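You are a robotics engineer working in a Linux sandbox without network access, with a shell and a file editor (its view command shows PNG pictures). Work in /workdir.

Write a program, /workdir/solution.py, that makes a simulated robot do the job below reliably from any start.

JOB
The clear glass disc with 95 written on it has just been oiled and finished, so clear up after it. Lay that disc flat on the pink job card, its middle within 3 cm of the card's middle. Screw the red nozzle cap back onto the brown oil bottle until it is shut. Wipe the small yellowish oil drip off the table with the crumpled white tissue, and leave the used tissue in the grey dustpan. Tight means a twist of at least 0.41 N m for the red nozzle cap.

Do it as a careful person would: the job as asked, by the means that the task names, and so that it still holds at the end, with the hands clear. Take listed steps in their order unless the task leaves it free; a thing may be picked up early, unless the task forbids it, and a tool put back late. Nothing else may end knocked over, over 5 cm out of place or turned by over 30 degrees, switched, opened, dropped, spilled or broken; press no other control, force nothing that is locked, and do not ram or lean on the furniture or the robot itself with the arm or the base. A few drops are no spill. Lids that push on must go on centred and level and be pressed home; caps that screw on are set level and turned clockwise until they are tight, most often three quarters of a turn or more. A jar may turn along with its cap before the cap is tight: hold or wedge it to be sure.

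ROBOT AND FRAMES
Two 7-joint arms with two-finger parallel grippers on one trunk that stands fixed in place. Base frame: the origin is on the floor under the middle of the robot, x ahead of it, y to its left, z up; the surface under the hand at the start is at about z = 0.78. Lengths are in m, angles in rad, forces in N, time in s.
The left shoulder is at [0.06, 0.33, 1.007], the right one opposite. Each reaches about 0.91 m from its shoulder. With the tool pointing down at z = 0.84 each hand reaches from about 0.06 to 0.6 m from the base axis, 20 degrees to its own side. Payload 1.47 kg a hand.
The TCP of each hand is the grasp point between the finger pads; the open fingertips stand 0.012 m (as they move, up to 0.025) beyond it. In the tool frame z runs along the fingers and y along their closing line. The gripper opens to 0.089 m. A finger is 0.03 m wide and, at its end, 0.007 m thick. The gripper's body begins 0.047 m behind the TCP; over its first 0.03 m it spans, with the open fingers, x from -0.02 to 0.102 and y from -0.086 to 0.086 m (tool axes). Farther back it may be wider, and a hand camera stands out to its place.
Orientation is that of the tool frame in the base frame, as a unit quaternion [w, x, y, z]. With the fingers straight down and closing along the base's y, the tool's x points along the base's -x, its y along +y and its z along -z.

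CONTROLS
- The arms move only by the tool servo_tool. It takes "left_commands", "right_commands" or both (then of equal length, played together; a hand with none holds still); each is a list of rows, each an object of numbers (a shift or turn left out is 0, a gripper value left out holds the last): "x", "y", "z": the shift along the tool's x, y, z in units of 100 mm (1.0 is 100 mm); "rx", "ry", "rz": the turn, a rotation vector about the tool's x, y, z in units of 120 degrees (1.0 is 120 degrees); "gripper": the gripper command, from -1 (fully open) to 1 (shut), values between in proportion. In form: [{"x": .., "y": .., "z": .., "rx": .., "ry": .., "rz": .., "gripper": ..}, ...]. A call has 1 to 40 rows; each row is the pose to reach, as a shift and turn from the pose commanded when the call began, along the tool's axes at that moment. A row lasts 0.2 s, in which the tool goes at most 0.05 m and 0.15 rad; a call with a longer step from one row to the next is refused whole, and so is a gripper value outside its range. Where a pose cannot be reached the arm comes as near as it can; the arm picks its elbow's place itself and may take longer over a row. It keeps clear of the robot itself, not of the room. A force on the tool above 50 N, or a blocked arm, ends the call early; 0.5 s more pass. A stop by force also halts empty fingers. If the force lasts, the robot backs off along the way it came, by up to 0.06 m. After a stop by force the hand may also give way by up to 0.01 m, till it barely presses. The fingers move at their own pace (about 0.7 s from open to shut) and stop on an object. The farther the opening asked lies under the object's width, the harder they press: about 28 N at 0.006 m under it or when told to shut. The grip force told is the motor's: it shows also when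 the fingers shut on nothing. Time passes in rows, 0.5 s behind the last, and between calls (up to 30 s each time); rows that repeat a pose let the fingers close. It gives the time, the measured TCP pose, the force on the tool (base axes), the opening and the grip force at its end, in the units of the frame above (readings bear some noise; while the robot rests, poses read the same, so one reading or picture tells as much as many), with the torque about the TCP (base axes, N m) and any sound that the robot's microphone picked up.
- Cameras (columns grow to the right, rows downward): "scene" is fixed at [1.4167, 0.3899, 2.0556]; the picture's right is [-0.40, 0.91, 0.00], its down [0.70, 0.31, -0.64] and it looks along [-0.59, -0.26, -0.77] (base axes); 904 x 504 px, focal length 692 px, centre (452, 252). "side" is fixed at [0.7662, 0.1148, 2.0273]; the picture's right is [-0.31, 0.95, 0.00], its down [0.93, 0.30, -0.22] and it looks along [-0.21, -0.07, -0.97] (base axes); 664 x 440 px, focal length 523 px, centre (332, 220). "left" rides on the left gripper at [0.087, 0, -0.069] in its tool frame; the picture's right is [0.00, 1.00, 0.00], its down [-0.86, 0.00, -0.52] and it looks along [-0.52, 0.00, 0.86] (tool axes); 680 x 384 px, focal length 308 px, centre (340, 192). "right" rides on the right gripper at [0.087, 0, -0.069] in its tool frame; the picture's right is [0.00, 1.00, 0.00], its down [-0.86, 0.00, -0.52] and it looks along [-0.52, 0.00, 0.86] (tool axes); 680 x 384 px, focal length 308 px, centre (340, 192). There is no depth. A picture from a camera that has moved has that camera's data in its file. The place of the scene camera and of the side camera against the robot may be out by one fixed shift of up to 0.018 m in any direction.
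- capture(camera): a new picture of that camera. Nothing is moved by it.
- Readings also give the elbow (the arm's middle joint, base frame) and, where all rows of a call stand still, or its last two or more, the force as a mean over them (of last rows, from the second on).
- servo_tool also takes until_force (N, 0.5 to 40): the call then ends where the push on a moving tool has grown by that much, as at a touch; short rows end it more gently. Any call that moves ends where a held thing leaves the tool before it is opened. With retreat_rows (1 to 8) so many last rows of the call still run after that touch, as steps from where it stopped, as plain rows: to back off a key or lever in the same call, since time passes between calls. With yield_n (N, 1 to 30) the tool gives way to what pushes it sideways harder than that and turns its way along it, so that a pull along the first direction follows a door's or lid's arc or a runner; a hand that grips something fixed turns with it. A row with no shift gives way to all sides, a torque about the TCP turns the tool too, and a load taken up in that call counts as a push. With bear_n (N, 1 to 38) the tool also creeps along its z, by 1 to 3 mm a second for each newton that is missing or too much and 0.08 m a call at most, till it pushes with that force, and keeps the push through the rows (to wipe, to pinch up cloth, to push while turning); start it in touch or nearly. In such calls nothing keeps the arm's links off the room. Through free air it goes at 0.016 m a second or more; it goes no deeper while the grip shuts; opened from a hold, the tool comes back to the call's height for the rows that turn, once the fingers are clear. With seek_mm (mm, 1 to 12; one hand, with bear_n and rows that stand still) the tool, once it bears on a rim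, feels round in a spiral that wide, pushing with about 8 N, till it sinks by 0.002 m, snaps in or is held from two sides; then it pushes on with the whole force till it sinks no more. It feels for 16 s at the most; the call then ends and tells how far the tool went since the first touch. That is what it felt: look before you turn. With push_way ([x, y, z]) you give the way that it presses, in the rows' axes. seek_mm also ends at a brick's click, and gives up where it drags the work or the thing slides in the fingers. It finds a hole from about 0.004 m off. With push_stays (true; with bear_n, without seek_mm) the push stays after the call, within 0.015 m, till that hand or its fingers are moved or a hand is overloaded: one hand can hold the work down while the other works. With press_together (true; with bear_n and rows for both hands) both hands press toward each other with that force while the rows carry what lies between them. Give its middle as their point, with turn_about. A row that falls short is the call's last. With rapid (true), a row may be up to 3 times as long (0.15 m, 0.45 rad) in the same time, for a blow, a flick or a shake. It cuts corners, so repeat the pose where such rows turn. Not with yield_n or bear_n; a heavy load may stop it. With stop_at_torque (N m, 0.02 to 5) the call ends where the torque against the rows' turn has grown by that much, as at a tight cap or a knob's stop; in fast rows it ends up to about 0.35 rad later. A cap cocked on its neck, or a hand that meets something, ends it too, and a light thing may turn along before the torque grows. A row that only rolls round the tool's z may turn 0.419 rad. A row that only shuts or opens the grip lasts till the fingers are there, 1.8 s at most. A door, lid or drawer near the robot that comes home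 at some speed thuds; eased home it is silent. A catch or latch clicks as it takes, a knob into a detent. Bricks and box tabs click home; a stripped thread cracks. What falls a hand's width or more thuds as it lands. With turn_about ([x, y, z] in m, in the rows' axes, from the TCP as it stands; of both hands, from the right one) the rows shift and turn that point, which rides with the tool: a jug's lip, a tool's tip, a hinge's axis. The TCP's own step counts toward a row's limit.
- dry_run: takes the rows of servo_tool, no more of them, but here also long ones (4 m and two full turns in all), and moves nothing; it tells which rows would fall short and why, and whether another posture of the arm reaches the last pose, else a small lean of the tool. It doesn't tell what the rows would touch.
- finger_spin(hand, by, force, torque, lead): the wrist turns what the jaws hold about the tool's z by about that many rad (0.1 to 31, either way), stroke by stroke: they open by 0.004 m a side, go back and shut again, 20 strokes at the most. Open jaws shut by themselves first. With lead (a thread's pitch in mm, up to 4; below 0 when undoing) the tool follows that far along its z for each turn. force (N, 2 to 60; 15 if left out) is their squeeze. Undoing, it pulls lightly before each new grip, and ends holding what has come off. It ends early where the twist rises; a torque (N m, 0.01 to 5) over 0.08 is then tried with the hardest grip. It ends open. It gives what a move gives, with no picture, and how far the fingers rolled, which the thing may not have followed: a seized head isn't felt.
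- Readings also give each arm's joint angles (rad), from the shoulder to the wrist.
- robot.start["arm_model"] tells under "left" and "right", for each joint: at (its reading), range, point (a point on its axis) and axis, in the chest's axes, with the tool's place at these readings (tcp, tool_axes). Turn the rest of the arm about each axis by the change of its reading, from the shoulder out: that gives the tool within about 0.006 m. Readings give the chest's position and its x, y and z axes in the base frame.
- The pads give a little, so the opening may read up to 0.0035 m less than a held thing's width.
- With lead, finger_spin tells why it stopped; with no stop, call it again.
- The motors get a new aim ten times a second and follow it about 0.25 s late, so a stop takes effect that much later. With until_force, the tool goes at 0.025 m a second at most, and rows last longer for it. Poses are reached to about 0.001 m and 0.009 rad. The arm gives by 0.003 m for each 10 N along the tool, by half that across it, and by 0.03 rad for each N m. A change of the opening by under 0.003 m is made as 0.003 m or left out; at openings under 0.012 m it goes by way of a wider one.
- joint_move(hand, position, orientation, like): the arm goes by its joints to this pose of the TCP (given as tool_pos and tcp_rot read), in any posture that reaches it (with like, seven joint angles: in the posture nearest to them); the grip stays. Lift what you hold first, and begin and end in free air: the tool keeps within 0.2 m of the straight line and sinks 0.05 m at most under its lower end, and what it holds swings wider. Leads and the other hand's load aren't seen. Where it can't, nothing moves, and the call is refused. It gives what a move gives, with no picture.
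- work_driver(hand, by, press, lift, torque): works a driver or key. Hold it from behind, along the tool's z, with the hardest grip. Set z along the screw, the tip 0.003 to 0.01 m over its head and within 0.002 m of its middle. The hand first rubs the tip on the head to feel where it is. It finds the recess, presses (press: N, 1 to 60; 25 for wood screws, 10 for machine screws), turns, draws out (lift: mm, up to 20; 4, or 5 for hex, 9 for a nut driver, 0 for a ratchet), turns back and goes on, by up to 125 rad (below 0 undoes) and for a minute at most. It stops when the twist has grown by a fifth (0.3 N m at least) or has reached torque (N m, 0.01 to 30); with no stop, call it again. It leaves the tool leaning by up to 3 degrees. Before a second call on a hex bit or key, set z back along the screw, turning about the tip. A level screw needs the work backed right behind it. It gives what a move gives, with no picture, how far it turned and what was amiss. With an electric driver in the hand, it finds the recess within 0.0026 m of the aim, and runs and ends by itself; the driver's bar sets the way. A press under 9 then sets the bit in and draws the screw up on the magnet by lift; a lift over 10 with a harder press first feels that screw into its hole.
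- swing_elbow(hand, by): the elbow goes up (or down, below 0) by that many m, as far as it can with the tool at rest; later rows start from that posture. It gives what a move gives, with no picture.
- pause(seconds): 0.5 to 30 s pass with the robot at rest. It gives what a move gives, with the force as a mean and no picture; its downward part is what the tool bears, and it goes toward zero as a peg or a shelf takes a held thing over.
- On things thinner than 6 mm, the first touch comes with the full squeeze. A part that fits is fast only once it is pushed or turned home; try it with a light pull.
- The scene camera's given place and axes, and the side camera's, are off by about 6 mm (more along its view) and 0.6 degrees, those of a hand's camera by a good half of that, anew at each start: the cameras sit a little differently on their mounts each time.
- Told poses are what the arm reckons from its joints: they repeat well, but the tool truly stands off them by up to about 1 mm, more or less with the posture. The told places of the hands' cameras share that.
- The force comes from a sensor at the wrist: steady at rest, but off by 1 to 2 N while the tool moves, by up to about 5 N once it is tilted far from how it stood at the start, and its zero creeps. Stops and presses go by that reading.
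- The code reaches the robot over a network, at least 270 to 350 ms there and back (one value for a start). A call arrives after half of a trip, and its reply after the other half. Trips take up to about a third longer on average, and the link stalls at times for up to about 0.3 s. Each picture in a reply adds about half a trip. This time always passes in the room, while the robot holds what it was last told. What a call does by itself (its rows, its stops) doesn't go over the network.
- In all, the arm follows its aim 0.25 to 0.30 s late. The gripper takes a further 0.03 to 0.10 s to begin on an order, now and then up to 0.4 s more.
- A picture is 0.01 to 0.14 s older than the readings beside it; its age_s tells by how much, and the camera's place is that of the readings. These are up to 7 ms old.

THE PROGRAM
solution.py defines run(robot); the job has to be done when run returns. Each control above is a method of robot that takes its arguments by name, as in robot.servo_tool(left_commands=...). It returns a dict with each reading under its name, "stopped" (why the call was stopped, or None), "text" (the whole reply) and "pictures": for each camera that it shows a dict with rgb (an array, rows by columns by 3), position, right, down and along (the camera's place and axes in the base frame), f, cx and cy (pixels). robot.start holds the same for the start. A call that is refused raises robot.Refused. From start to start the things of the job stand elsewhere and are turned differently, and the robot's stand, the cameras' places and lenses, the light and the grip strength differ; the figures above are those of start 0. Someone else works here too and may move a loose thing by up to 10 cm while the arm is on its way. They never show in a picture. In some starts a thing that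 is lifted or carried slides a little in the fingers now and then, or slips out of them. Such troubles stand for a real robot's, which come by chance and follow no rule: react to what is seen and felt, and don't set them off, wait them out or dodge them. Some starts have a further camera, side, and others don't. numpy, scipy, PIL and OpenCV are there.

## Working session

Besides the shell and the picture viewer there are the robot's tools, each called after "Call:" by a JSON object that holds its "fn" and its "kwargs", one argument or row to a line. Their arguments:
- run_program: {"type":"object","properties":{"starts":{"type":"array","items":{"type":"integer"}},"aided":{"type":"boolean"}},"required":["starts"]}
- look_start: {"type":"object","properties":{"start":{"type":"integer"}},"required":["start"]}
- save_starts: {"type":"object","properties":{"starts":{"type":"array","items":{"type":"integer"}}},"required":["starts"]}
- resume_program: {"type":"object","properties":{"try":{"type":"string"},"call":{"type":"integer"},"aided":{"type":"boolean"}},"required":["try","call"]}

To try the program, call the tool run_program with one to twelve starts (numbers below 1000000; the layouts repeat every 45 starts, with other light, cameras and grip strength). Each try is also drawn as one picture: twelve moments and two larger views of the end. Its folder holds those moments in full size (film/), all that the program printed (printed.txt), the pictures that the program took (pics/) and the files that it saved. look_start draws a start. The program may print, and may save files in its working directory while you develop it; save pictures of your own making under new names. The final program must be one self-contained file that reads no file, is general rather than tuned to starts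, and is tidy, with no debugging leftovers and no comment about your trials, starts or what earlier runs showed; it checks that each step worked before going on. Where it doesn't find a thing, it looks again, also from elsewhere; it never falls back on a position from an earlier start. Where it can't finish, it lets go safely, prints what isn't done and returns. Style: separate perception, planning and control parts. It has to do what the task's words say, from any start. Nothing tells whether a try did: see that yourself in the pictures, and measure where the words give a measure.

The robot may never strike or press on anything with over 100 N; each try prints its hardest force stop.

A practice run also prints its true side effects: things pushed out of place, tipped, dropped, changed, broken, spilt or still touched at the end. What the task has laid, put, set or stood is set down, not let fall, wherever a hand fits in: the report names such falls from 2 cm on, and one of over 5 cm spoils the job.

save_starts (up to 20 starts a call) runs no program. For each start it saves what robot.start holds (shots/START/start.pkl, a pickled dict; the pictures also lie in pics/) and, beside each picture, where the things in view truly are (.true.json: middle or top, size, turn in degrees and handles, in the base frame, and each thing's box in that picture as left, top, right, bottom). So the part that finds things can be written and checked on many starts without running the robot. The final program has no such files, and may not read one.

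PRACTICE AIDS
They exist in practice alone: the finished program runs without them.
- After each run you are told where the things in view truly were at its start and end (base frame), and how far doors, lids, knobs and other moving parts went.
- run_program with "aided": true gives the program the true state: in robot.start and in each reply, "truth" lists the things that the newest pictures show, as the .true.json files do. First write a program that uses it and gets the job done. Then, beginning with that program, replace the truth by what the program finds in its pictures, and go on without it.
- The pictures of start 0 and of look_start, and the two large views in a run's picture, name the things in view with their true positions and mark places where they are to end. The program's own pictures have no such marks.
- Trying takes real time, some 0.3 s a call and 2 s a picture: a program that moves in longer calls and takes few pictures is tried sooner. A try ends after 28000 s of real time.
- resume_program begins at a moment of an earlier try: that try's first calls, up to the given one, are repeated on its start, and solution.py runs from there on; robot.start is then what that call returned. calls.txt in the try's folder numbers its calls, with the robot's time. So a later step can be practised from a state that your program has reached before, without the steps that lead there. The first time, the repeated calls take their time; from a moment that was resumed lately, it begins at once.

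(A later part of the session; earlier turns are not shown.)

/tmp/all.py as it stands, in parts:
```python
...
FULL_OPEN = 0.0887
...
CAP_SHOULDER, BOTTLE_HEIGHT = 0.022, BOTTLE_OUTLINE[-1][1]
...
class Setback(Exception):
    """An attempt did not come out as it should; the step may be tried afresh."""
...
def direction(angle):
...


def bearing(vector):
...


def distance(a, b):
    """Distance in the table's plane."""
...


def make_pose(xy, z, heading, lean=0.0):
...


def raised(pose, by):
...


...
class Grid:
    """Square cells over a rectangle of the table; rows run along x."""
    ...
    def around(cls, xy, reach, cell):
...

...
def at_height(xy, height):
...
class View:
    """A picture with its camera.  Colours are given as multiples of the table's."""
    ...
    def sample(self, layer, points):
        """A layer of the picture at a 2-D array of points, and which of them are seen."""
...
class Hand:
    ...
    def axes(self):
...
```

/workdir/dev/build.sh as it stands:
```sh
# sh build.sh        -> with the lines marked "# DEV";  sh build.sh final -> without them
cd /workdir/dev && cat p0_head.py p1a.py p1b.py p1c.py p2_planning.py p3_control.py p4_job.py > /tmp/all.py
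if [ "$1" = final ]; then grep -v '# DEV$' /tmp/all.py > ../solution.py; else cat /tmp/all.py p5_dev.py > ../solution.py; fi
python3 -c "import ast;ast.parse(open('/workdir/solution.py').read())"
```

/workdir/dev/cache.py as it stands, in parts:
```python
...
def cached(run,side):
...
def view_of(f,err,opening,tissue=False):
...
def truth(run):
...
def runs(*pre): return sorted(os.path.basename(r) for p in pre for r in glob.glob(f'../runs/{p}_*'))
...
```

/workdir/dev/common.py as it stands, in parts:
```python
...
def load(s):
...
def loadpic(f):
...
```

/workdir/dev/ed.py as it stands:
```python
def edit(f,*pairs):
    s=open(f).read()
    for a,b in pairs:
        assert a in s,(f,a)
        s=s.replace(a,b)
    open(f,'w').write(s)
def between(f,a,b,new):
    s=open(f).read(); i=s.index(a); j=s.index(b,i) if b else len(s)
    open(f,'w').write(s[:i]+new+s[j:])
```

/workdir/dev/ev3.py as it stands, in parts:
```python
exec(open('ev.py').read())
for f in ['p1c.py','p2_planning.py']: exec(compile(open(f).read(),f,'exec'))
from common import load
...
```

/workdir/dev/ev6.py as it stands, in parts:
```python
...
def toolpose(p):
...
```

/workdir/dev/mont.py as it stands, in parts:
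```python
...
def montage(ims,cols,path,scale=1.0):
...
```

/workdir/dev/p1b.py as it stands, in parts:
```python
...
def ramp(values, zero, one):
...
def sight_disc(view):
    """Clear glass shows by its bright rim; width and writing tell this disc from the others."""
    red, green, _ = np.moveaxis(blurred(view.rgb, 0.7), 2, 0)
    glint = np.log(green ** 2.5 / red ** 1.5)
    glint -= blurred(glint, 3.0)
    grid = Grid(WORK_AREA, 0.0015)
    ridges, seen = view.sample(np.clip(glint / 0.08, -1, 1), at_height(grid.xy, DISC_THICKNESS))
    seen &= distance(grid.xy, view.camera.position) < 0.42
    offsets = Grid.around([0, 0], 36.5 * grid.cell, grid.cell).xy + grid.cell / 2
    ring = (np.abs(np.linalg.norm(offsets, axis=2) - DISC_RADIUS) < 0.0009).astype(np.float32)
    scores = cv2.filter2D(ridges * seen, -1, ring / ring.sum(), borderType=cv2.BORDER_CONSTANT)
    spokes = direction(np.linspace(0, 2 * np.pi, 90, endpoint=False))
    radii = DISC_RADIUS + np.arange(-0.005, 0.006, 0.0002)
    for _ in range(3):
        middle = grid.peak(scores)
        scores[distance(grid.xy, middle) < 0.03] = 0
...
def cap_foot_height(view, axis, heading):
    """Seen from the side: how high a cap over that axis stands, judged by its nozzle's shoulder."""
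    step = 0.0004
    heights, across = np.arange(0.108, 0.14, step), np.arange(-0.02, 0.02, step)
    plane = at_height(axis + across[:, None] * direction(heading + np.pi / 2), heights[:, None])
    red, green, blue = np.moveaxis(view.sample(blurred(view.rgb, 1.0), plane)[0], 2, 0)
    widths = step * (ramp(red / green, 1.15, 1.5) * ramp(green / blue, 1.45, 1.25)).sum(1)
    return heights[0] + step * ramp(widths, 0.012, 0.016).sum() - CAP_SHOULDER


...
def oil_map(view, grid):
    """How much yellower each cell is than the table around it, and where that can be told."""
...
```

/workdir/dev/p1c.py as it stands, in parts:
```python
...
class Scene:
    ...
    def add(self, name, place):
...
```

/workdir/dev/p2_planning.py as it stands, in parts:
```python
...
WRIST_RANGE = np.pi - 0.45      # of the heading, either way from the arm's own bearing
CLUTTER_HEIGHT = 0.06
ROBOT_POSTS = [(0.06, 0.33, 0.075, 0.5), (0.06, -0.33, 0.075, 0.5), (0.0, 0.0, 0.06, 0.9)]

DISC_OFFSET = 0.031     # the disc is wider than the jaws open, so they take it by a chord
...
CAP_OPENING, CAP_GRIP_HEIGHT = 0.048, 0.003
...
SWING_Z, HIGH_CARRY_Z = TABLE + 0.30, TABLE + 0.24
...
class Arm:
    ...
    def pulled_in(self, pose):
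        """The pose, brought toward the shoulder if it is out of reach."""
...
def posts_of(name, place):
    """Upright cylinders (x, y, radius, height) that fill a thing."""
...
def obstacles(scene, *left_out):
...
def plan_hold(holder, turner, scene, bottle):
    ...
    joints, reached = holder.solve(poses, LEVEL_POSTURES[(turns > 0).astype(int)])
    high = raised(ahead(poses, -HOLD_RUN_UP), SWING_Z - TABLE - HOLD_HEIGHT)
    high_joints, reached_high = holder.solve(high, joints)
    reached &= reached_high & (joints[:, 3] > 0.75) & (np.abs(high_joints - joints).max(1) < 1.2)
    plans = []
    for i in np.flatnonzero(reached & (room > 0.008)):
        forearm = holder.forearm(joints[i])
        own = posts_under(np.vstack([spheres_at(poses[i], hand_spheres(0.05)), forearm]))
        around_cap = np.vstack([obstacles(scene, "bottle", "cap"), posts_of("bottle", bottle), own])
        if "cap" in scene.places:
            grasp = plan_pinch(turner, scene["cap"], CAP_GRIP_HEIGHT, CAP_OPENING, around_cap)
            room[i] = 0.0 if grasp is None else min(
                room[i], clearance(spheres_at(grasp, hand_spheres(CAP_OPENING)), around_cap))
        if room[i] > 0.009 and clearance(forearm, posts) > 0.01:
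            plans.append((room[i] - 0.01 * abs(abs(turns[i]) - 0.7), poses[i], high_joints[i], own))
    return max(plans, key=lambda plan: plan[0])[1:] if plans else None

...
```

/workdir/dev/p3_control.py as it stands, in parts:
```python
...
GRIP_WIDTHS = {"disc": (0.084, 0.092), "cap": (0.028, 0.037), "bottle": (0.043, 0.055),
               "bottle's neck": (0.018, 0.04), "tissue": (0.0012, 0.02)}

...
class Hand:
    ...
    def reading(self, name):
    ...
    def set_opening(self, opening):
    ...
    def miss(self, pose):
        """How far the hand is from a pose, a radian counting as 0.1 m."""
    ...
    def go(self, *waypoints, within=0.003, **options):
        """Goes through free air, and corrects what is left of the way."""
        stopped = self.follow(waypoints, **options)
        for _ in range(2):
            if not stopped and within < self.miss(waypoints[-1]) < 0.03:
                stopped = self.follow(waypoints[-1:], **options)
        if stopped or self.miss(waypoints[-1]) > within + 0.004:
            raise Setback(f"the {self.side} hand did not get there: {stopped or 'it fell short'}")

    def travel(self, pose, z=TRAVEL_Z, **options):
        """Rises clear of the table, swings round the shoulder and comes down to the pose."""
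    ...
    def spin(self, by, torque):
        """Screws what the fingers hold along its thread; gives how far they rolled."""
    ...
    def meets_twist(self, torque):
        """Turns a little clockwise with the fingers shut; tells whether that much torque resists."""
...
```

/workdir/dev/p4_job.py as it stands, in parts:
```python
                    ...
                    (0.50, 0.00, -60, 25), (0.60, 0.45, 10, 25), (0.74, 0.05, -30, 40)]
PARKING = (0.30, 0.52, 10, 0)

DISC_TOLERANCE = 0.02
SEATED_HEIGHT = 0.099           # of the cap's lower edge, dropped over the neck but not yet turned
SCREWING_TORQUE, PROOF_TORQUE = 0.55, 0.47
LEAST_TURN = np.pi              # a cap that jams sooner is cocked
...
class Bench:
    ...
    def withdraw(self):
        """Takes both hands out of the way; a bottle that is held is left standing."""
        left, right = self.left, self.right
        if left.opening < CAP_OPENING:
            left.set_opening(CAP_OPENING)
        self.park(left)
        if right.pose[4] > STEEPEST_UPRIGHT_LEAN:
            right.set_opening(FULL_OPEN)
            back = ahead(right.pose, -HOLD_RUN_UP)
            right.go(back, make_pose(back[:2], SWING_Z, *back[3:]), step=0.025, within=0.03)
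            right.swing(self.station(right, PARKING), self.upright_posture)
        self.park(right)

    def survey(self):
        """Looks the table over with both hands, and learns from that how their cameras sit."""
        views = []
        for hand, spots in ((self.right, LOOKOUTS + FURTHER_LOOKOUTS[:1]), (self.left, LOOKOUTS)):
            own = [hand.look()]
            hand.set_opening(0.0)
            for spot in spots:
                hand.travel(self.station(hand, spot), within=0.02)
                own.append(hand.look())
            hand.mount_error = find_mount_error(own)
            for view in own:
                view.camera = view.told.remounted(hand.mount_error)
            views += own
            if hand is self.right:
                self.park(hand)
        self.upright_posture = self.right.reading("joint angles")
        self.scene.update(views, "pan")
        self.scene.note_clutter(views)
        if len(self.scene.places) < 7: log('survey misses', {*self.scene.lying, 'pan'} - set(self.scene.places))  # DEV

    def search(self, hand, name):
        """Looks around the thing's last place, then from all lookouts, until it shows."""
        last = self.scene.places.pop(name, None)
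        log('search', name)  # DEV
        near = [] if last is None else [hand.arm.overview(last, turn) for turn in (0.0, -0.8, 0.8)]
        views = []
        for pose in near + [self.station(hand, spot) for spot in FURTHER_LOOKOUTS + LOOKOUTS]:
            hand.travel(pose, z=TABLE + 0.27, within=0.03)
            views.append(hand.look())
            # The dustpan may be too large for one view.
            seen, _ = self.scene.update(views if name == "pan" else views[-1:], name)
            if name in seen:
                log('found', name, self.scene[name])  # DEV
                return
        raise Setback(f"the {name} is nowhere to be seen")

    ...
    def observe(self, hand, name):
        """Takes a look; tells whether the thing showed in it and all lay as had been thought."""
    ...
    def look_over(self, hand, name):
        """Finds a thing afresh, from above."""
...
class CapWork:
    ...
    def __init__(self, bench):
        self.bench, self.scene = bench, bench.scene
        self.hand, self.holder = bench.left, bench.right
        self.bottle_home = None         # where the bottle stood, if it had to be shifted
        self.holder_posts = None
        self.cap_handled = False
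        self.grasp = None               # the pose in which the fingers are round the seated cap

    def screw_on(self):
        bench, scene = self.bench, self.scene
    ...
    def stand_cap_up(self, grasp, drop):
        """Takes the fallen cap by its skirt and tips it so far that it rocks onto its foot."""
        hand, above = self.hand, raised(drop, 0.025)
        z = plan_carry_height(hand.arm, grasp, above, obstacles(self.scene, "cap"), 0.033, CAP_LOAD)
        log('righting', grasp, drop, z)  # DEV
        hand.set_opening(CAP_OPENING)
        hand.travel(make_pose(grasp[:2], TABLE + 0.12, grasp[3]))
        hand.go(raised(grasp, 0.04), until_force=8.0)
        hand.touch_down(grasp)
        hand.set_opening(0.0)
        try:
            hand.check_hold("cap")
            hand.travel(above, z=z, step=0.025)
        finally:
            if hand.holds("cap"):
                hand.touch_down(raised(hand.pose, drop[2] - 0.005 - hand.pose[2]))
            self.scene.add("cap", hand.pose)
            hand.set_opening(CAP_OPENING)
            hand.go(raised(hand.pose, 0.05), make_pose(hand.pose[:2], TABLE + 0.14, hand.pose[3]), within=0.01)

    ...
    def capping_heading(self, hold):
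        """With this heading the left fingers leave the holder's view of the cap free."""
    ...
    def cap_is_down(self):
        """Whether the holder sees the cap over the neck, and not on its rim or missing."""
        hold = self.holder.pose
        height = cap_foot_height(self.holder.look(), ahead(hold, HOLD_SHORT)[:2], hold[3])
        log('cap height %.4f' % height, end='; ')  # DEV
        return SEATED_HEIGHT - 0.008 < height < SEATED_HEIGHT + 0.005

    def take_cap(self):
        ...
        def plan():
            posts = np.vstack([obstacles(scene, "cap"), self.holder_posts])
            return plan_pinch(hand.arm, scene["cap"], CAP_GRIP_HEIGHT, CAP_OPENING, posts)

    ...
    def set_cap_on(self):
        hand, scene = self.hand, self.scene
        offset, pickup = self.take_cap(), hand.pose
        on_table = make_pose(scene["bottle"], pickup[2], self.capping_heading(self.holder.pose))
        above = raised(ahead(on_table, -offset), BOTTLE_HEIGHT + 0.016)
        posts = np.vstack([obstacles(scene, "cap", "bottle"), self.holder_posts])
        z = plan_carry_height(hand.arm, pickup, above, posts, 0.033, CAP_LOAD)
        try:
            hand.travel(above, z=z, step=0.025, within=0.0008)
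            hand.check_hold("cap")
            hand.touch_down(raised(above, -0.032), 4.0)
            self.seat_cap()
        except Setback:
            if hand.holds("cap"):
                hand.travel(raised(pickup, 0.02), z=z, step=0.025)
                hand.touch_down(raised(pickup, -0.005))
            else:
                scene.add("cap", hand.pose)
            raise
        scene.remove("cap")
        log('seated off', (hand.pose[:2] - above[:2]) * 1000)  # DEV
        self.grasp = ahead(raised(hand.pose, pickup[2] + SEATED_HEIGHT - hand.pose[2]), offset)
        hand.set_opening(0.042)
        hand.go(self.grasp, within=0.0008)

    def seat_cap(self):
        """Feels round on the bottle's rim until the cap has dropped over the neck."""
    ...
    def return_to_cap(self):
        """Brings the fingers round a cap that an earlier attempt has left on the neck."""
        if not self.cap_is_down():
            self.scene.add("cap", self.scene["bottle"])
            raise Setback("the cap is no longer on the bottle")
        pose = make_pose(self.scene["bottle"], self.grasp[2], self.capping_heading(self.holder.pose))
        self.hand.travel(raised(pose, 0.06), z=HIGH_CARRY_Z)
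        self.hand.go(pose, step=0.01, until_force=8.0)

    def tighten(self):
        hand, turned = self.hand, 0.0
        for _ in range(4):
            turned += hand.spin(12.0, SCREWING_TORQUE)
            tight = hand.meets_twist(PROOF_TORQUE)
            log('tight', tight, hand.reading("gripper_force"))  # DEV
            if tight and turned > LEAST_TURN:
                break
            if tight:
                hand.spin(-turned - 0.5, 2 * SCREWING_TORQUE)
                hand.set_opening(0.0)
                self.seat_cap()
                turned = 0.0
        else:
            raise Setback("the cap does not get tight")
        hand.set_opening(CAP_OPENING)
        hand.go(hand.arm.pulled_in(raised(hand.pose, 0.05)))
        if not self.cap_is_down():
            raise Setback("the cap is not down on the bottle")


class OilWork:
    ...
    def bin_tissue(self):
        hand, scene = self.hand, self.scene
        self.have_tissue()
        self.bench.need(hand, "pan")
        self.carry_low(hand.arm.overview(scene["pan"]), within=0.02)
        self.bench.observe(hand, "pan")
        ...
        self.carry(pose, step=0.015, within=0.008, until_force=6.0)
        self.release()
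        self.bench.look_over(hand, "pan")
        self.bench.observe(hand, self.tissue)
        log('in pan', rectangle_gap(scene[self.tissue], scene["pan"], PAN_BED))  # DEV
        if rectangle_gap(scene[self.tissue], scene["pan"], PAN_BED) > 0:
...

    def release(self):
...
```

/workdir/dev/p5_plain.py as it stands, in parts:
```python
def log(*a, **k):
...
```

```bash
cd /workdir/dev; cat > e_tmp.py <<'E'
from ed import *
edit('p1b.py',('''    """Seen from the side: how high a cap over that axis stands, judged by its nozzle's shoulder."""
''','''    """Seen from the side: how high a cap over that axis stands, judged by its nozzle's shoulder.

    None if no cap shows there.
    """
'''),
('np.arange(0.108, 0.14, step)','np.arange(0.1, 0.14, step)'),
('''    return heights[0] + step * ramp(widths, 0.012, 0.016).sum() - CAP_SHOULDER
''','''    wide = ramp(widths, 0.012, 0.016)
    if step * wide.sum() < 0.005:
        return None
    return heights[0] + step * np.maximum.accumulate(wide[::-1]).sum() - CAP_SHOULDER
'''))
edit('p2_planning.py',('''STEEPEST_UPRIGHT_LEAN''','''STEEPEST_UPRIGHT_LEAN'''),
('''CLUTTER_HEIGHT = 0.06
''','''CLUTTER_HEIGHT = 0.06
ARM_GAP = np.array([0.0, 0.0, 0.018, 0.018])    # the robot keeps its arms this much further apart
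'''),
('posts_of("bottle", bottle), own])','posts_of("bottle", bottle), own + ARM_GAP])'))
edit('p3_control.py',('(0.0012, 0.02)','(0.0003, 0.02)'),('< self.miss(waypoints[-1]) < 0.03','< self.miss(waypoints[-1]) < 0.06'))
edit('p4_job.py',('''np.vstack([obstacles(scene, "cap"), self.holder_posts])''','''np.vstack([obstacles(scene, "cap"), self.holder_posts + ARM_GAP])'''),
('''        log('cap height %.4f' % height, end='; ')  # DEV
        return SEATED_HEIGHT - 0.008 < height < SEATED_HEIGHT + 0.005
''','''        log('cap height', height and round(height, 4), end='; ')  # DEV
        return height is not None and height < SEATED_HEIGHT + 0.005
'''),
('''        self.grasp = None               # the pose in which the fingers are round the seated cap
''','''        self.grasp = None               # the pose in which the fingers are round the seated cap
        self.turned = 0.0               # how far the cap has been screwed on
'''),
('''        hand.set_opening(0.042)
        hand.go(self.grasp, within=0.0008)
''','''        self.turned = 0.0
        self.regrasp()

    def regrasp(self):
        """Lets the cap settle level on the neck, and centres the fingers round it."""
        self.hand.set_opening(0.042)
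        self.hand.go(self.grasp, within=0.0008)
'''),
('''        pose = make_pose(self.scene["bottle"], self.grasp[2], self.capping_heading(self.holder.pose))
        self.hand.travel(raised(pose, 0.06), z=HIGH_CARRY_Z)
        self.hand.go(pose, step=0.01, until_force=8.0)
''','''        heading = self.capping_heading(self.holder.pose)
        self.grasp = make_pose(self.scene["bottle"], self.grasp[2], heading)
        self.hand.travel(raised(self.grasp, 0.06), z=HIGH_CARRY_Z)
        self.hand.go(self.grasp, step=0.01, until_force=8.0)
'''),
('''            if name in seen:
                log('found', name, self.scene[name])  # DEV
                return
''','''            if name in seen and (last is None or distance(self.scene[name], last) < FARTHEST_STRAY):
                log('found', name, self.scene[name])  # DEV
                return
            self.scene.places.pop(name, None)
'''),
('''PARKING = (0.30, 0.52, 10, 0)
''','''PARKING = (0.30, 0.52, 10, 0)
FARTHEST_STRAY = 0.3            # of a thing that was dropped or moved
'''),
('''        self.release()
        self.bench.look_over(hand, "pan")
        self.bench.observe(hand, self.tissue)
''','''        log('width at drop', hand.opening)  # DEV
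        self.release()
        hand.go(hand.arm.pulled_in(raised(pose, 0.09)), within=0.01)
        hand.set_opening(FULL_OPEN)
        self.bench.observe(hand, self.tissue)
        self.bench.look_over(hand, "pan")
'''),
('''            hand.set_opening(0.0)
            for spot in spots:
''','''            hand.set_opening(0.0)
            log('empty', hand.opening, end='; ')  # DEV
            for spot in spots:
'''))
between('p4_job.py','    def tighten(self):','        hand.set_opening(CAP_OPENING)\n        hand.go(hand.arm.pulled_in(raised(hand.pose, 0.05)))','''    def tighten(self):
        """Turns the cap until it resists; one that jams too soon is undone and seated anew."""
        hand = self.hand
        for _ in range(4):
            self.turned += hand.spin(12.0, SCREWING_TORQUE)
            tight = hand.meets_twist(PROOF_TORQUE)
            log('tight', tight, hand.reading("gripper_force"))  # DEV
            if tight and self.turned > LEAST_TURN:
                break
            if tight:
                hand.spin(-self.turned - 1.0, 2 * SCREWING_TORQUE)
                self.turned = 0.0
                self.regrasp()
                hand.set_opening(0.0)
                self.seat_cap()
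        else:
            raise Setback("the cap does not get tight")
''')
E
python3 e_tmp.py; cat > ev20.py <<'E'
from cache import *
for run in runs('020','022','028'):
    fs,err=cached(run,'right'); k=0; o=[]
    for f in fs:
        p=json.load(open(f.replace('.png','.json')))
        if abs(p['along'][2]+.59)<0.06 and p['position'][2]<.95:
            p=loadpic(f); pos,R=toolpose(p); h=bearing(R[:2,2]); k+=1
            if k<9:
                r=cap_foot_height(View(p,err),pos[:2]+(0.044 if k==1 else 0.014)*direction(h),h); o.append(r and round(float(r),4))
    print(run,o)
E
sed -i '1a import json' ev20.py; python3 ev20.py; cat ev3.py | head -40
```

```text
020_start100 [None, 0.1074, 0.098, 0.0949]
020_start101 [None, 0.1079, 0.0985, 0.0953]
020_start102 [None, 0.1085, 0.099, 0.096]
020_start103 [None, 0.1074, 0.0981, 0.0951]
020_start104 [None, 0.1076, 0.0975, 0.0939]
020_start107 [None, 0.1088, 0.0991, 0.095]
020_start110 [None, 0.1098, 0.1017, 0.1009, 0.0987]
020_start114 [None, 0.1007, 0.098]
022_start119 [None, 0.1082, 0.0985, 0.0962]
022_start120 [None, None, 0.099, 0.0962]
022_start121 [None, 0.1083, 0.0996, 0.0965]
022_start123 [None, 0.0985, 0.096]
022_start126 [None, 0.1073, 0.0976, 0.0938]
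022_start131 []
028_start126 [None, 0.107, 0.0978, 0.0937]
028_start131 [None, 0.1073, 0.0966, 0.0913, 0.1014, 0.0944, 0.0952, 0.0933]
028_start139 [None, 0.1065, 0.0972, 0.0952]
028_start142 [None, 0.0981, 0.095]
028_start153 [None, 0.1082, 0.0977, 0.0957]
028_start154 [None, 0.1079, 0.0983, 0.0947]
028_start156 [None, 0.1077, 0.0983, 0.0962]
028_start157 [None, 0.0983, 0.0952]
028_start160 [None, 0.1002, 0.0966]
028_start163 [None, 0.108, 0.0985, 0.0955]
028_start169 [None, 0.1078, 0.099, 0.0959]
028_start172 [None, None, None, None, None, None]
exec(open('ev.py').read())
for f in ['p1c.py','p2_planning.py']: exec(compile(open(f).read(),f,'exec'))
from common import load
np.set_printoptions(precision=2,suppress=True,linewidth=200)
def truth_scene(T):
    sc=Scene(); P=sc.places
    for k,n in dict(disc='seamed glass disc',cap='red nozzle cap',bottle='oil bottle',tissue='crumpled tissue').items(): P[k]=np.array(T[n]['centre'][:2])
    P['card']=np.array([*T['job card']['centre'][:2],np.radians(T['job card']['yaw'])])
    P['pan']=np.array([*T['dustpan']['top'][:2],np.radians(T['dustpan']['yaw'])])
    P['drip']=P['tissue']+[-.155,.15]
    c=np.array(T['curled sandpaper']['centre'][:2]); g=Grid.around(c,0.06,0.012).xy.reshape(-1,2); sc.clutter=g[distance(g,c)<0.048]
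    return sc
if __name__=='__main__':
  for s in range(45):
    d,T=load(s); sc=truth_scene(T); L,R=Arm(d,'left'),Arm(d,'right'); t=time.time(); out=f'{s:2d}'
    try:
        side,way=plan_disc_carry(L,sc)
        out+=' disc side %+d h %4.0f>%4.0f det %.2f%s'%(side,np.degrees(way[0,3]),np.degrees(way[-1,3]),distance(way[1:],way[:-1]).sum()-distance(way[0],way[-1]),' HIGH' if way[:,2].max()>.9 else '')
        sc.places['disc']=sc['card'][:2]
        b=plan_bottle_place(R,L,sc); out+=' | shift %.3f'%distance(b,sc['bottle'])
        pose,q,own=plan_hold(R,L,sc,b); out+=' turn %3.0f'%np.degrees(pose[3]-R.bearing_to(b))
        del sc.places['cap']
        p=plan_tissue_pinch(R,sc,'tissue'); sc.remove('tissue'); out+=' | tissue h %4.0f l %2.0f'%tuple(np.degrees(p[3:])); out+=' gl %3.0f'%np.degrees(plan_glance(R,sc,sc['drip'])[3])
        w=plan_wipe(R,sc,sc['drip']); out+=' wipe h %4.0f l %3.0f'%tuple(np.degrees(w[0,3:]))
        p=plan_pan_drop(R,sc); out+=' | pan r %.2f lean %2.0f off %.3f'%(distance(p,R.shoulder),np.degrees(p[4]),distance(ahead(p,0.025*np.sin(p[4])),sc['pan']))
    except Setback as e: out+=' !! '+str(e)
    print(out,'%.1fs'%(time.time()-t))
```

```bash
cd /workdir/dev; cat ev10.py; (timeout 550 python3 ev10.py > /tmp/a.txt 2>&1 &) ; python3 ev3.py | cut -c1-75,118-200; sleep 100; cat /tmp/a.txt | tail -30
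```

```text
exec(open('ev3.py').read().split("if __name__")[0])
rng=np.random.default_rng(int(sys.argv[1])); n=0
for s in range(45):
  for rep in range(3):
    d,T=load(s); sc=truth_scene(T); L,R=Arm(d,'left'),Arm(d,'right')
    name=['bottle','cap',rng.choice(['disc','card','tissue','pan'])][rep]
    for _ in range(100):
        p=sc[name].copy(); p[:2]+=rng.uniform(.05,.1)*direction(rng.uniform(0,7))
        mine=posts_of(name,p); oth=obstacles(sc,name)
        if p[0]>.24 and (distance(mine[:,None],oth[None])-mine[:,None,2]-oth[None,:,2]).min()>0.02: break
    sc.places[name]=p; t=time.time(); out=''
    try:
        side,way=plan_disc_carry(L,sc); out+=' HIGH' if way[:,2].max()>.9 else ''
        sc.places['disc']=sc['card'][:2]
        b=plan_bottle_place(R,L,sc); n+=distance(b,sc['bottle'])>0
        if distance(b,sc['bottle'])>.11: out+=' shift %.2f'%distance(b,sc['bottle'])
        sc.remove('cap')
        p=plan_tissue_pinch(R,sc,'tissue'); sc.remove('tissue'); out+=' no pinch' if p is None else ''
        plan_wipe(R,sc,sc['drip']); plan_pan_drop(R,sc)
    except Setback as e: out+=' !! '+str(e)
    if out: print(s,name,sc.places.get(name),out,'%.1fs'%(time.time()-t))
print(n)
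 0 disc side +1 h  -35> -35 det 0.00 | shift 0.035 turn -25 | tissue h   -24 lean 45 off 0.028 1.7s
 1 disc side +1 h   92>  92 det -0.00 | shift 0.000 turn  35 | tissue h    83 lean 45 off 0.035 0.8s
 2 disc side +1 h  -38> -38 det 0.00 | shift 0.070 turn  25 | tissue h   104 lean 45 off 0.012 3.5s
 3 disc side +1 h   -8>  -8 det -0.00 | shift 0.000 turn -45 | tissue h    82 lean 33 off 0.000 0.8s
 4 disc side +1 h  -54> -54 det -0.00 | shift 0.000 turn -35 | tissue h   -84 lean 45 off 0.024 0.8s
 5 disc side +1 h  -44> -44 det -0.00 | shift 0.000 turn -35 | tissue h   -80 lean 33 off 0.028 0.8s
 6 disc side +1 h  -75> -75 det 0.00 | shift 0.000 turn -45 | tissue h   -32 lean 33 off 0.012 0.8s
 7 disc side +1 h  -56> -56 det -0.00 | shift 0.000 turn -45 | tissue h    82 lean 33 off 0.012 0.8s
 8 disc side +1 h  -64> -64 det 0.00 | shift 0.035 turn -25 | tissue h    42 lean 33 off 0.000 1.8s
 9 disc side +1 h  -45> -45 det 0.00 | shift 0.000 turn  25 | tissue h    43 lean 45 off 0.028 0.8s
10 disc side +1 h  -54> -54 det 0.00 | shift 0.000 turn -45 | tissue h   -38 lean 20 off 0.000 0.8s
11 disc side +1 h  -57> -57 det 0.00 | shift 0.000 turn -35 | tissue h   -36 lean 20 off 0.000 0.8s
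12 disc side +1 h  -40> -40 det 0.00 | shift 0.035 turn -25 | tissue h    42 lean 33 off 0.012 1.1s
13 disc side +1 h  -49> -49 det 0.00 | shift 0.035 turn  25 | tissue h   -30 lean  0 off 0.051 1.4s
14 disc side +1 h  -45> -45 det 0.00 | shift 0.035 turn -25 | tissue h   -26 lean 20 off 0.028 2.5s
15 disc side +1 h  -18> -18 det 0.00 | shift 0.000 turn -45 | tissue h    46 lean 45 off 0.024 0.8s
16 disc side +1 h  -39> -39 det 0.00 | shift 0.000 turn  25 | tissue h   117 lean 20 off 0.000 0.7s
17 disc side +1 h  -52> -52 det 0.00 | shift 0.100 turn -35 | tissue h   -26 lean 53 off 0.024 4.7s
18 disc side +1 h  -44> -44 det -0.00 | shift 0.000 turn -35 | tissue h   185 lean 45 off 0.052 0.6s
19 disc side +1 h  -21> -21 det 0.00 | shift 0.000 turn -35 | tissue h   118 lean 20 off 0.000 0.7s
20 disc side +1 h -120>-120 det 0.00 | shift 0.070 turn -35 | tissue h   -94 lean 45 off 0.035 1.4s
21 disc side +1 h  -42> -42 det 0.00 | shift 0.000 turn -45 | tissue h   -31 lean 33 off 0.000 0.6s
22 disc side +1 h   -2>  -2 det -0.00 | shift 0.000 turn -45 | tissue h    77 lean 20 off 0.028 0.6s
23 disc side -1 h -123>-138 det 0.00 | shift 0.000 turn -45 | tissue h   -35 lean 20 off 0.028 1.1s
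24 disc side +1 h -110>-110 det 0.00 | shift 0.035 turn -25 | tissue h    49 lean 33 off 0.000 1.0s
25 disc side +1 h  -77> -77 det 0.00 | shift 0.000 turn -25 | tissue h    47 lean 53 off 0.050 0.6s
26 disc side -1 h -165>-135 det 0.00 | shift 0.000 turn  45 | tissue h    40 lean 33 off 0.028 0.5s
27 disc side +1 h  -90> -90 det -0.00 | shift 0.000 turn -35 | tissue h   -69 lean  0 off 0.028 0.5s
28 disc side +1 h  -49> -49 det -0.00 | shift 0.000 turn -45 | tissue h    85 lean 45 off 0.035 0.7s
29 disc side +1 h  -97> -97 det 0.00 | shift 0.000 turn -65 | tissue h    47 lean 20 off 0.028 0.5s
30 disc side +1 h  -41> -41 det 0.00 | shift 0.000 turn -45 | tissue h    44 lean 45 off 0.028 0.7s
31 disc side +1 h  -93> -93 det 0.00 | shift 0.000 turn -25 | tissue h   -91 lean 33 off 0.000 0.5s
32 disc side -1 h  -53> -53 det 0.00 | shift 0.035 turn  25 | tissue h    46 lean 20 off 0.012 0.9s
33 disc side +1 h  -42> -42 det 0.00 | shift 0.070 turn  45 | tissue h    45 lean 45 off 0.012 3.2s
34 disc side +1 h   -5>  -5 det 0.00 | shift 0.035 turn  25 | tissue h   105 lean 45 off 0.035 1.3s
35 disc side +1 h  -50>-110 det 0.00 | shift 0.000 turn  25 | tissue h    48 lean 20 off 0.028 0.5s
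36 disc side +1 h  -56> -56 det 0.00 | shift 0.130 turn -25 | tissue h   115 lean 20 off 0.000 4.6s
37 disc side +1 h  -54> -54 det 0.00 | shift 0.035 turn  45 | tissue h   -35 lean 45 off 0.012 0.8s
38 disc side +1 h  -57> -57 det -0.00 | shift 0.035 turn  25 | tissue h   -86 lean 45 off 0.062 1.0s
39 disc side +1 h  -28> -28 det -0.00 | shift 0.000 turn -25 | tissue h   181 lean 33 off 0.000 0.6s
40 disc side +1 h  -53> -53 det 0.00 | shift 0.000 turn -25 | tissue h    43 lean 33 off 0.012 0.5s
41 disc side +1 h    5>   5 det 0.00 | shift 0.035 turn -35 | tissue h   -35 lean 45 off 0.062 1.1s
42 disc side +1 h  -49> -49 det 0.00 | shift 0.000 turn  25 | tissue h    42 lean 33 off 0.000 0.7s
43 disc side +1 h  -36> -36 det 0.00 | shift 0.000 turn  25 | tissue h    41 lean 33 off 0.028 0.6s
44 disc side +1 h  -73> -73 det -0.00 | shift 0.000 turn -45 | tissue h    85 lean 45 off 0.028 0.7s
Traceback (most recent call last):
  File "/workdir/dev/ev10.py", line 2, in <module>
    rng=np.random.default_rng(int(sys.argv[1])); n=0
                                  ~~~~~~~~^^^
IndexError: list index out of range
```

```bash
cd /workdir/dev; timeout 560 python3 ev10.py 1 > /tmp/a.txt 2>&1 & timeout 560 python3 ev10.py 2; wait; cat /tmp/a.txt
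```

```text
2 cap None  shift 0.17 5.5s
20 bottle [ 0.77 -0.03]  shift 0.13 2.6s
34 bottle [0.71 0.38]  shift 0.17 6.2s
34 cap None  shift 0.17 7.4s
35 bottle [0.3  0.26]  HIGH 6.0s
36 disc [0.28 0.4 ]  shift 0.13 5.3s
47
17 bottle [0.64 0.36]  shift 0.13 7.3s
34 bottle [0.73 0.35]  shift 0.13 5.9s
36 cap None  shift 0.13 6.5s
36 card [ 0.35  0.42 -2.5 ]  shift 0.13 6.2s
49
```

```bash
cd /workdir/dev; cat > p5_inject.py <<'E'


def log(*a, **k):
    print(*a, **k)


def dev_steps(steps, env):
    np.set_printoptions(precision=4, suppress=True, linewidth=200)
    bench, cap = env['bench'], env['cap']
    rng = np.random.default_rng(int(abs(env['robot'].start['left_tool_pos'][0]) * 1e5))
    done = set()

    def nudge(name):
        if name in done or name not in bench.scene.places: return
        done.add(name)
        p = bench.scene[name].copy(); p[:2] += rng.uniform(.06, .1) * direction(rng.uniform(0, 7))
        print('NUDGE', name, bench.scene[name][:2], p[:2]); bench.scene.places[name] = p
    close_in, hold, binit, spin, down = bench.close_in, cap.hold_bottle, env['oil'].have_tissue, bench.left.spin, cap.tighten

    def close_in2(hand, name, *a, **k):
        nudge(name)
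        if name == 'disc': nudge('card')
        if name == 'tissue': nudge('pan')
        return close_in(hand, name, *a, **k)

    def spin2(by, torque):
        r = spin(by, torque)
        if by < 0 and 'undo' not in done: done.add('undo'); globals()['LEAST_TURN'] = np.pi
        return r

    def tighten2():
        if 'undo' not in done: globals()['LEAST_TURN'] = 7.0
        down()
        if 'again' not in done: done.add('again'); raise Setback('INJECTED')
    bench.close_in, bench.left.spin, cap.tighten = close_in2, spin2, tighten2
    return steps


DEBUG = 0
E
cp p5_inject.py p5_dev.py; sh build.sh
```

```text
(no output)
```

Call:
{"fn": "run_program", "kwargs": {
  "starts": [131,156,157,172]
}}

```text
start 131: the program ran to its end; ended at 60 s after 26 calls; force stops 0; side effects: none; picture: runs/032_start131/film.png
truly, at the start (base frame, m): seamed glass disc middle [0.35, -0.017, 0.782], turned -49.0 degrees; job card middle [0.368, 0.177, 0.781], turned 1.0 degrees; oil bottle middle [0.393, 0.284, 0.834], turned 177.0 degrees; crumpled tissue middle [0.484, -0.35, 0.796], its own corners [[0.455, -0.325, 0.78], [0.461, -0.379, 0.792], [0.506, -0.37, 0.78], [0.51, -0.34, 0.79]], 26% lying open; dustpan top [0.963, -0.203, 0.785], turned -76.0 degrees; curled sandpaper middle [0.571, -0.182, 0.801], its own corners [[0.608, -0.207, 0.83], [0.533, -0.16, 0.83], [0.542, -0.144, 0.81], [0.617, -0.19, 0.809]], 36% lying open; red nozzle cap middle [0.49, 0.24, 0.802], turned -90.0 degrees
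truly, at the end (base frame, m): seamed glass disc middle [0.35, -0.017, 0.782], turned -49.0 degrees; job card middle [0.368, 0.177, 0.781], turned 1.0 degrees; oil bottle middle [0.393, 0.284, 0.834], turned 177.0 degrees; crumpled tissue middle [0.484, -0.35, 0.796], its own corners [[0.455, -0.325, 0.78], [0.461, -0.379, 0.792], [0.506, -0.37, 0.78], [0.51, -0.34, 0.79]], 26% lying open; dustpan top [0.963, -0.203, 0.785], turned -76.0 degrees; half grindstone middle [0.601, -0.635, 0.796], turned -90.0 degrees; red nozzle cap middle [0.49, 0.24, 0.802], turned -90.0 degrees
empty 0.0; empty 0.0; NUDGE disc [ 0.3505 -0.0162] [ 0.4361 -0.0145]
NUDGE card [0.3692 0.177 ] [0.4222 0.234 ]
Setback: there is no room to take the disc or to lay it down.
Setback: there is no room to take the disc or to lay it down.
Setback: there is no room to take the disc or to lay it down.
Setback: there is no room to take the disc or to lay it down.
Setback: there is no room to take the disc or to lay it down.
Setback: there is no room to take the disc or to lay it down.
Not done: lay the disc on the job card; screw the cap onto the bottle; put the bottle back in its place; wipe the drip up; leave the tissue in the dustpan; see that the disc is still on the card.

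start 156: the program ran to its end; ended at 464 s after 163 calls; force stops 0; side effects: none; picture: runs/032_start156/film.png
truly, at the start (base frame, m): seamed glass disc middle [0.355, -0.005, 0.782], turned -126.0 degrees; job card middle [0.292, 0.189, 0.781], turned 79.0 degrees; oil bottle middle [0.473, 0.006, 0.834], turned 64.0 degrees; crumpled tissue middle [0.484, -0.35, 0.796], its own corners [[0.455, -0.325, 0.78], [0.461, -0.379, 0.792], [0.506, -0.37, 0.78], [0.51, -0.34, 0.79]], 26% lying open; dustpan top [0.875, -0.243, 0.785], turned 177.0 degrees; red nozzle cap middle [0.49, 0.24, 0.802], turned -90.0 degrees; curled sandpaper middle [0.571, -0.182, 0.801], its own corners [[0.608, -0.207, 0.83], [0.533, -0.16, 0.83], [0.542, -0.144, 0.81], [0.617, -0.19, 0.809]], 36% lying open
truly, at the end (base frame, m): seamed glass disc middle [0.295, 0.188, 0.785], turned -124.0 degrees; job card middle [0.292, 0.189, 0.781], turned 79.0 degrees; oil bottle middle [0.473, 0.007, 0.834], turned 66.0 degrees; crumpled tissue middle [0.85, -0.265, 0.789], its own corners [[0.82, -0.255, 0.788], [0.835, -0.278, 0.792], [0.883, -0.27, 0.788], [0.862, -0.254, 0.786]], 14% lying open; dustpan top [0.875, -0.243, 0.785], turned 177.0 degrees; half grindstone middle [0.601, -0.635, 0.796], turned -90.0 degrees
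empty 0.0; empty 0.0; NUDGE disc [ 0.3566 -0.0051] [0.3216 0.0473]
NUDGE card [0.2934 0.1887] [0.3637 0.2253]
moved card [0.3637 0.2253] [0.2935 0.1884]
search disc
found disc [ 0.3569 -0.0053]
disc off card 0.0031
NUDGE cap [0.4917 0.2393] [0.5298 0.1855]
moved cap [0.5298 0.1855] [0.492  0.2393]
cap height 0.1079; cap height 0.0981; seated off [-1.4004  2.2959]
spin the twist at the wrist rose to 4.294; tight True 28.0
spin it has come off its thread and -5.288; cap height 0.0986; spin the twist at the wrist rose to 4.294; tight True 27.6
cap height 0.0962; Setback: INJECTED.
cap height 0.0974; spin the twist at the wrist rose to 0.017; tight True 27.8
cap height 0.0973; NUDGE tissue [ 0.4783 -0.3456] [ 0.4829 -0.4304]
NUDGE pan [ 0.8702 -0.2435] [ 0.8912 -0.1872]
moved tissue [ 0.4829 -0.4304] [ 0.4815 -0.3519]
tissue grip 0.0028
oil left (0.0, array([ 0.3308, -0.1996]))
search pan
found pan [ 0.8707 -0.2428  3.0933]
width at drop 0.0028
in pan -0.0425760374277713
disc off card 0.0031
All done.

start 157: the program ran to its end; ended at 450 s after 161 calls; force stops 0; side effects: none; picture: runs/032_start157/film.png
truly, at the start (base frame, m): seamed glass disc middle [0.388, 0.333, 0.782], turned -52.0 degrees; job card middle [0.432, 0.115, 0.781], turned -98.0 degrees; oil bottle middle [0.495, -0.026, 0.834], turned 164.0 degrees; crumpled tissue middle [0.484, -0.3, 0.796], its own corners [[0.455, -0.275, 0.78], [0.461, -0.329, 0.792], [0.506, -0.32, 0.78], [0.51, -0.29, 0.79]], 26% lying open; dustpan top [0.852, -0.222, 0.785], turned -84.0 degrees; curled sandpaper middle [0.571, -0.132, 0.801], its own corners [[0.608, -0.157, 0.83], [0.533, -0.11, 0.83], [0.542, -0.094, 0.81], [0.618, -0.14, 0.809]], 36% lying open; red nozzle cap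 middle [0.49, 0.29, 0.802], turned -90.0 degrees
truly, at the end (base frame, m): seamed glass disc middle [0.433, 0.115, 0.785], turned -52.0 degrees; job card middle [0.432, 0.115, 0.781], turned -98.0 degrees; oil bottle middle [0.492, -0.026, 0.834], turned 153.0 degrees; crumpled tissue middle [0.837, -0.238, 0.791], its own corners [[0.808, -0.214, 0.79], [0.83, -0.261, 0.787], [0.864, -0.249, 0.796], [0.853, -0.229, 0.795]], 17% lying open; dustpan top [0.852, -0.222, 0.785], turned -84.0 degrees; half grindstone middle [0.601, -0.585, 0.796], turned -90.0 degrees
truly, parts that move: tape hook slides from 0 (shut) to 46 (open) mm: -0 at the start, -0 to -0 on the way, -0 at the end
empty 0.0; empty 0.0; NUDGE disc [0.388  0.3323] [0.3207 0.3036]
NUDGE card [0.4327 0.1153] [0.463  0.0515]
search disc
moved card [0.463  0.0515] [0.4326 0.1155]
found disc [0.3886 0.3333]
disc off card 0.0015
NUDGE cap [0.4904 0.2907] [0.5133 0.3666]
moved cap [0.5133 0.3666] [0.4906 0.2904]
cap height 0.107; cap height 0.0975; seated off [-1.6519 -1.536 ]
spin the twist at the wrist rose to 4.747; tight True 27.8
spin it has come off its thread and -5.742; cap height 0.0973; spin the twist at the wrist rose to 4.311; tight True 27.5
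cap height 0.0948; Setback: INJECTED.
cap height 0.0954; spin the twist at the wrist rose to 0.017; tight True 28.3
cap height 0.0952; NUDGE tissue [ 0.4751 -0.2965] [ 0.5068 -0.2403]
NUDGE pan [ 0.8503 -0.2259] [ 0.9237 -0.2136]
moved tissue [ 0.5068 -0.2403] [ 0.4788 -0.2978]
tissue grip 0.0029
oil left (1.9999999999999998e-05, array([ 0.3492, -0.1664]))
search pan
found pan [ 0.8505 -0.2255  4.8227]
width at drop 0.0029
in pan -0.05942567090154076
disc off card 0.0017
All done.

start 172: the program ran to its end; ended at 489 s after 187 calls; force stops 0; side effects: none; picture: runs/032_start172/film.png
truly, at the start (base frame, m): seamed glass disc middle [0.242, 0.09, 0.782], turned -149.0 degrees; job card middle [0.404, 0.337, 0.781], turned 36.0 degrees; oil bottle middle [0.722, 0.131, 0.834], turned -119.0 degrees; crumpled tissue middle [0.484, -0.35, 0.796], its own corners [[0.455, -0.325, 0.78], [0.461, -0.379, 0.792], [0.506, -0.37, 0.78], [0.51, -0.34, 0.79]], 26% lying open; dustpan top [0.925, -0.177, 0.785], turned 17.0 degrees; curled sandpaper middle [0.571, -0.182, 0.801], its own corners [[0.608, -0.207, 0.83], [0.533, -0.16, 0.83], [0.542, -0.144, 0.81], [0.617, -0.19, 0.809]], 36% lying open; red nozzle cap middle [0.49, 0.24, 0.802], turned -90.0 degrees
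truly, at the end (base frame, m): seamed glass disc middle [0.406, 0.334, 0.785], turned -149.0 degrees; job card middle [0.404, 0.337, 0.781], turned 36.0 degrees; oil bottle middle [0.722, 0.13, 0.834], turned -114.0 degrees; crumpled tissue middle [0.925, -0.18, 0.791], its own corners [[0.893, -0.167, 0.786], [0.919, -0.195, 0.785], [0.948, -0.192, 0.789], [0.935, -0.169, 0.788]], 14% lying open; dustpan top [0.925, -0.177, 0.785], turned 17.0 degrees; half grindstone middle [0.601, -0.635, 0.796], turned -90.0 degrees
empty 0.0; empty 0.0; NUDGE disc [0.2426 0.089 ] [0.1847 0.0291]
NUDGE card [0.4044 0.3359] [0.3506 0.288 ]
moved card [0.3506 0.288 ] [0.4047 0.3356]
moved disc [0.1847 0.0291] [0.2421 0.0884]
disc off card 0.0033
NUDGE bottle [0.7218 0.13  ] [0.7787 0.1653]
moved bottle [0.7787 0.1653] [0.7226 0.1295]
NUDGE cap [0.49   0.2385] [0.5489 0.2665]
moved cap [0.5489 0.2665] [0.4902 0.2391]
cap height 0.0982; seated off [0.5564 0.567 ]
spin the twist at the wrist rose to 3.892; tight True 27.9
spin it has come off its thread and -4.887; cap height 0.0985; spin the twist at the wrist rose to 3.892; tight True 27.7
cap height 0.096; Setback: INJECTED.
cap height 0.0958; spin the twist at the wrist rose to 0.017; tight True 28.3
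cap height 0.0956; NUDGE tissue [ 0.4782 -0.3452] [ 0.5503 -0.3216]
NUDGE pan [ 0.9273 -0.175 ] [ 0.8631 -0.1509]
moved tissue [ 0.5503 -0.3216] [ 0.4823 -0.3483]
tissue grip 0.0027
oil left (0.0, array([ 0.329, -0.2  ]))
search pan
found pan [ 0.9287 -0.1774  0.3114]
width at drop 0.0027
in pan -0.06031325192731127
disc off card 0.0032
All done.
```

```bash
cd /workdir/dev; cat > ev21.py <<'E'
from cache import *
ims=[]
for run in ['032_start157','032_start156','028_start160','028_start169']:
    fs,err=cached(run,'right'); site=np.array(truth(run)['crumpled tissue']['centre'][:2])+[-.155,.15]
    V=[view_of(f,err,0) for f in fs]
    near=[v for v in V[5:] if distance(v.camera.position,site)<.15 and v.camera.axes[2,2]<-.8]
    for v in (near[0],near[-1]):
        g=Grid.around(site,.05,.0004); rgb,_=v.sample(v.rgb,at_height(g.xy,0)); ims.append(np.clip(rgb*140,0,255).astype(np.uint8))
    g=Grid.around(site,.12,.002); o,_=oil_map(near[-1],g); o=cv2.resize(o[35:85,35:85],(250,250),interpolation=0); ims.append(np.dstack([np.clip(o*2000,0,255).astype(np.uint8)]*3))
montage([i[:250,:250] for i in ims],6,'m.png',1.0)
E
python3 ev21.py
```

```text
(no output)
```

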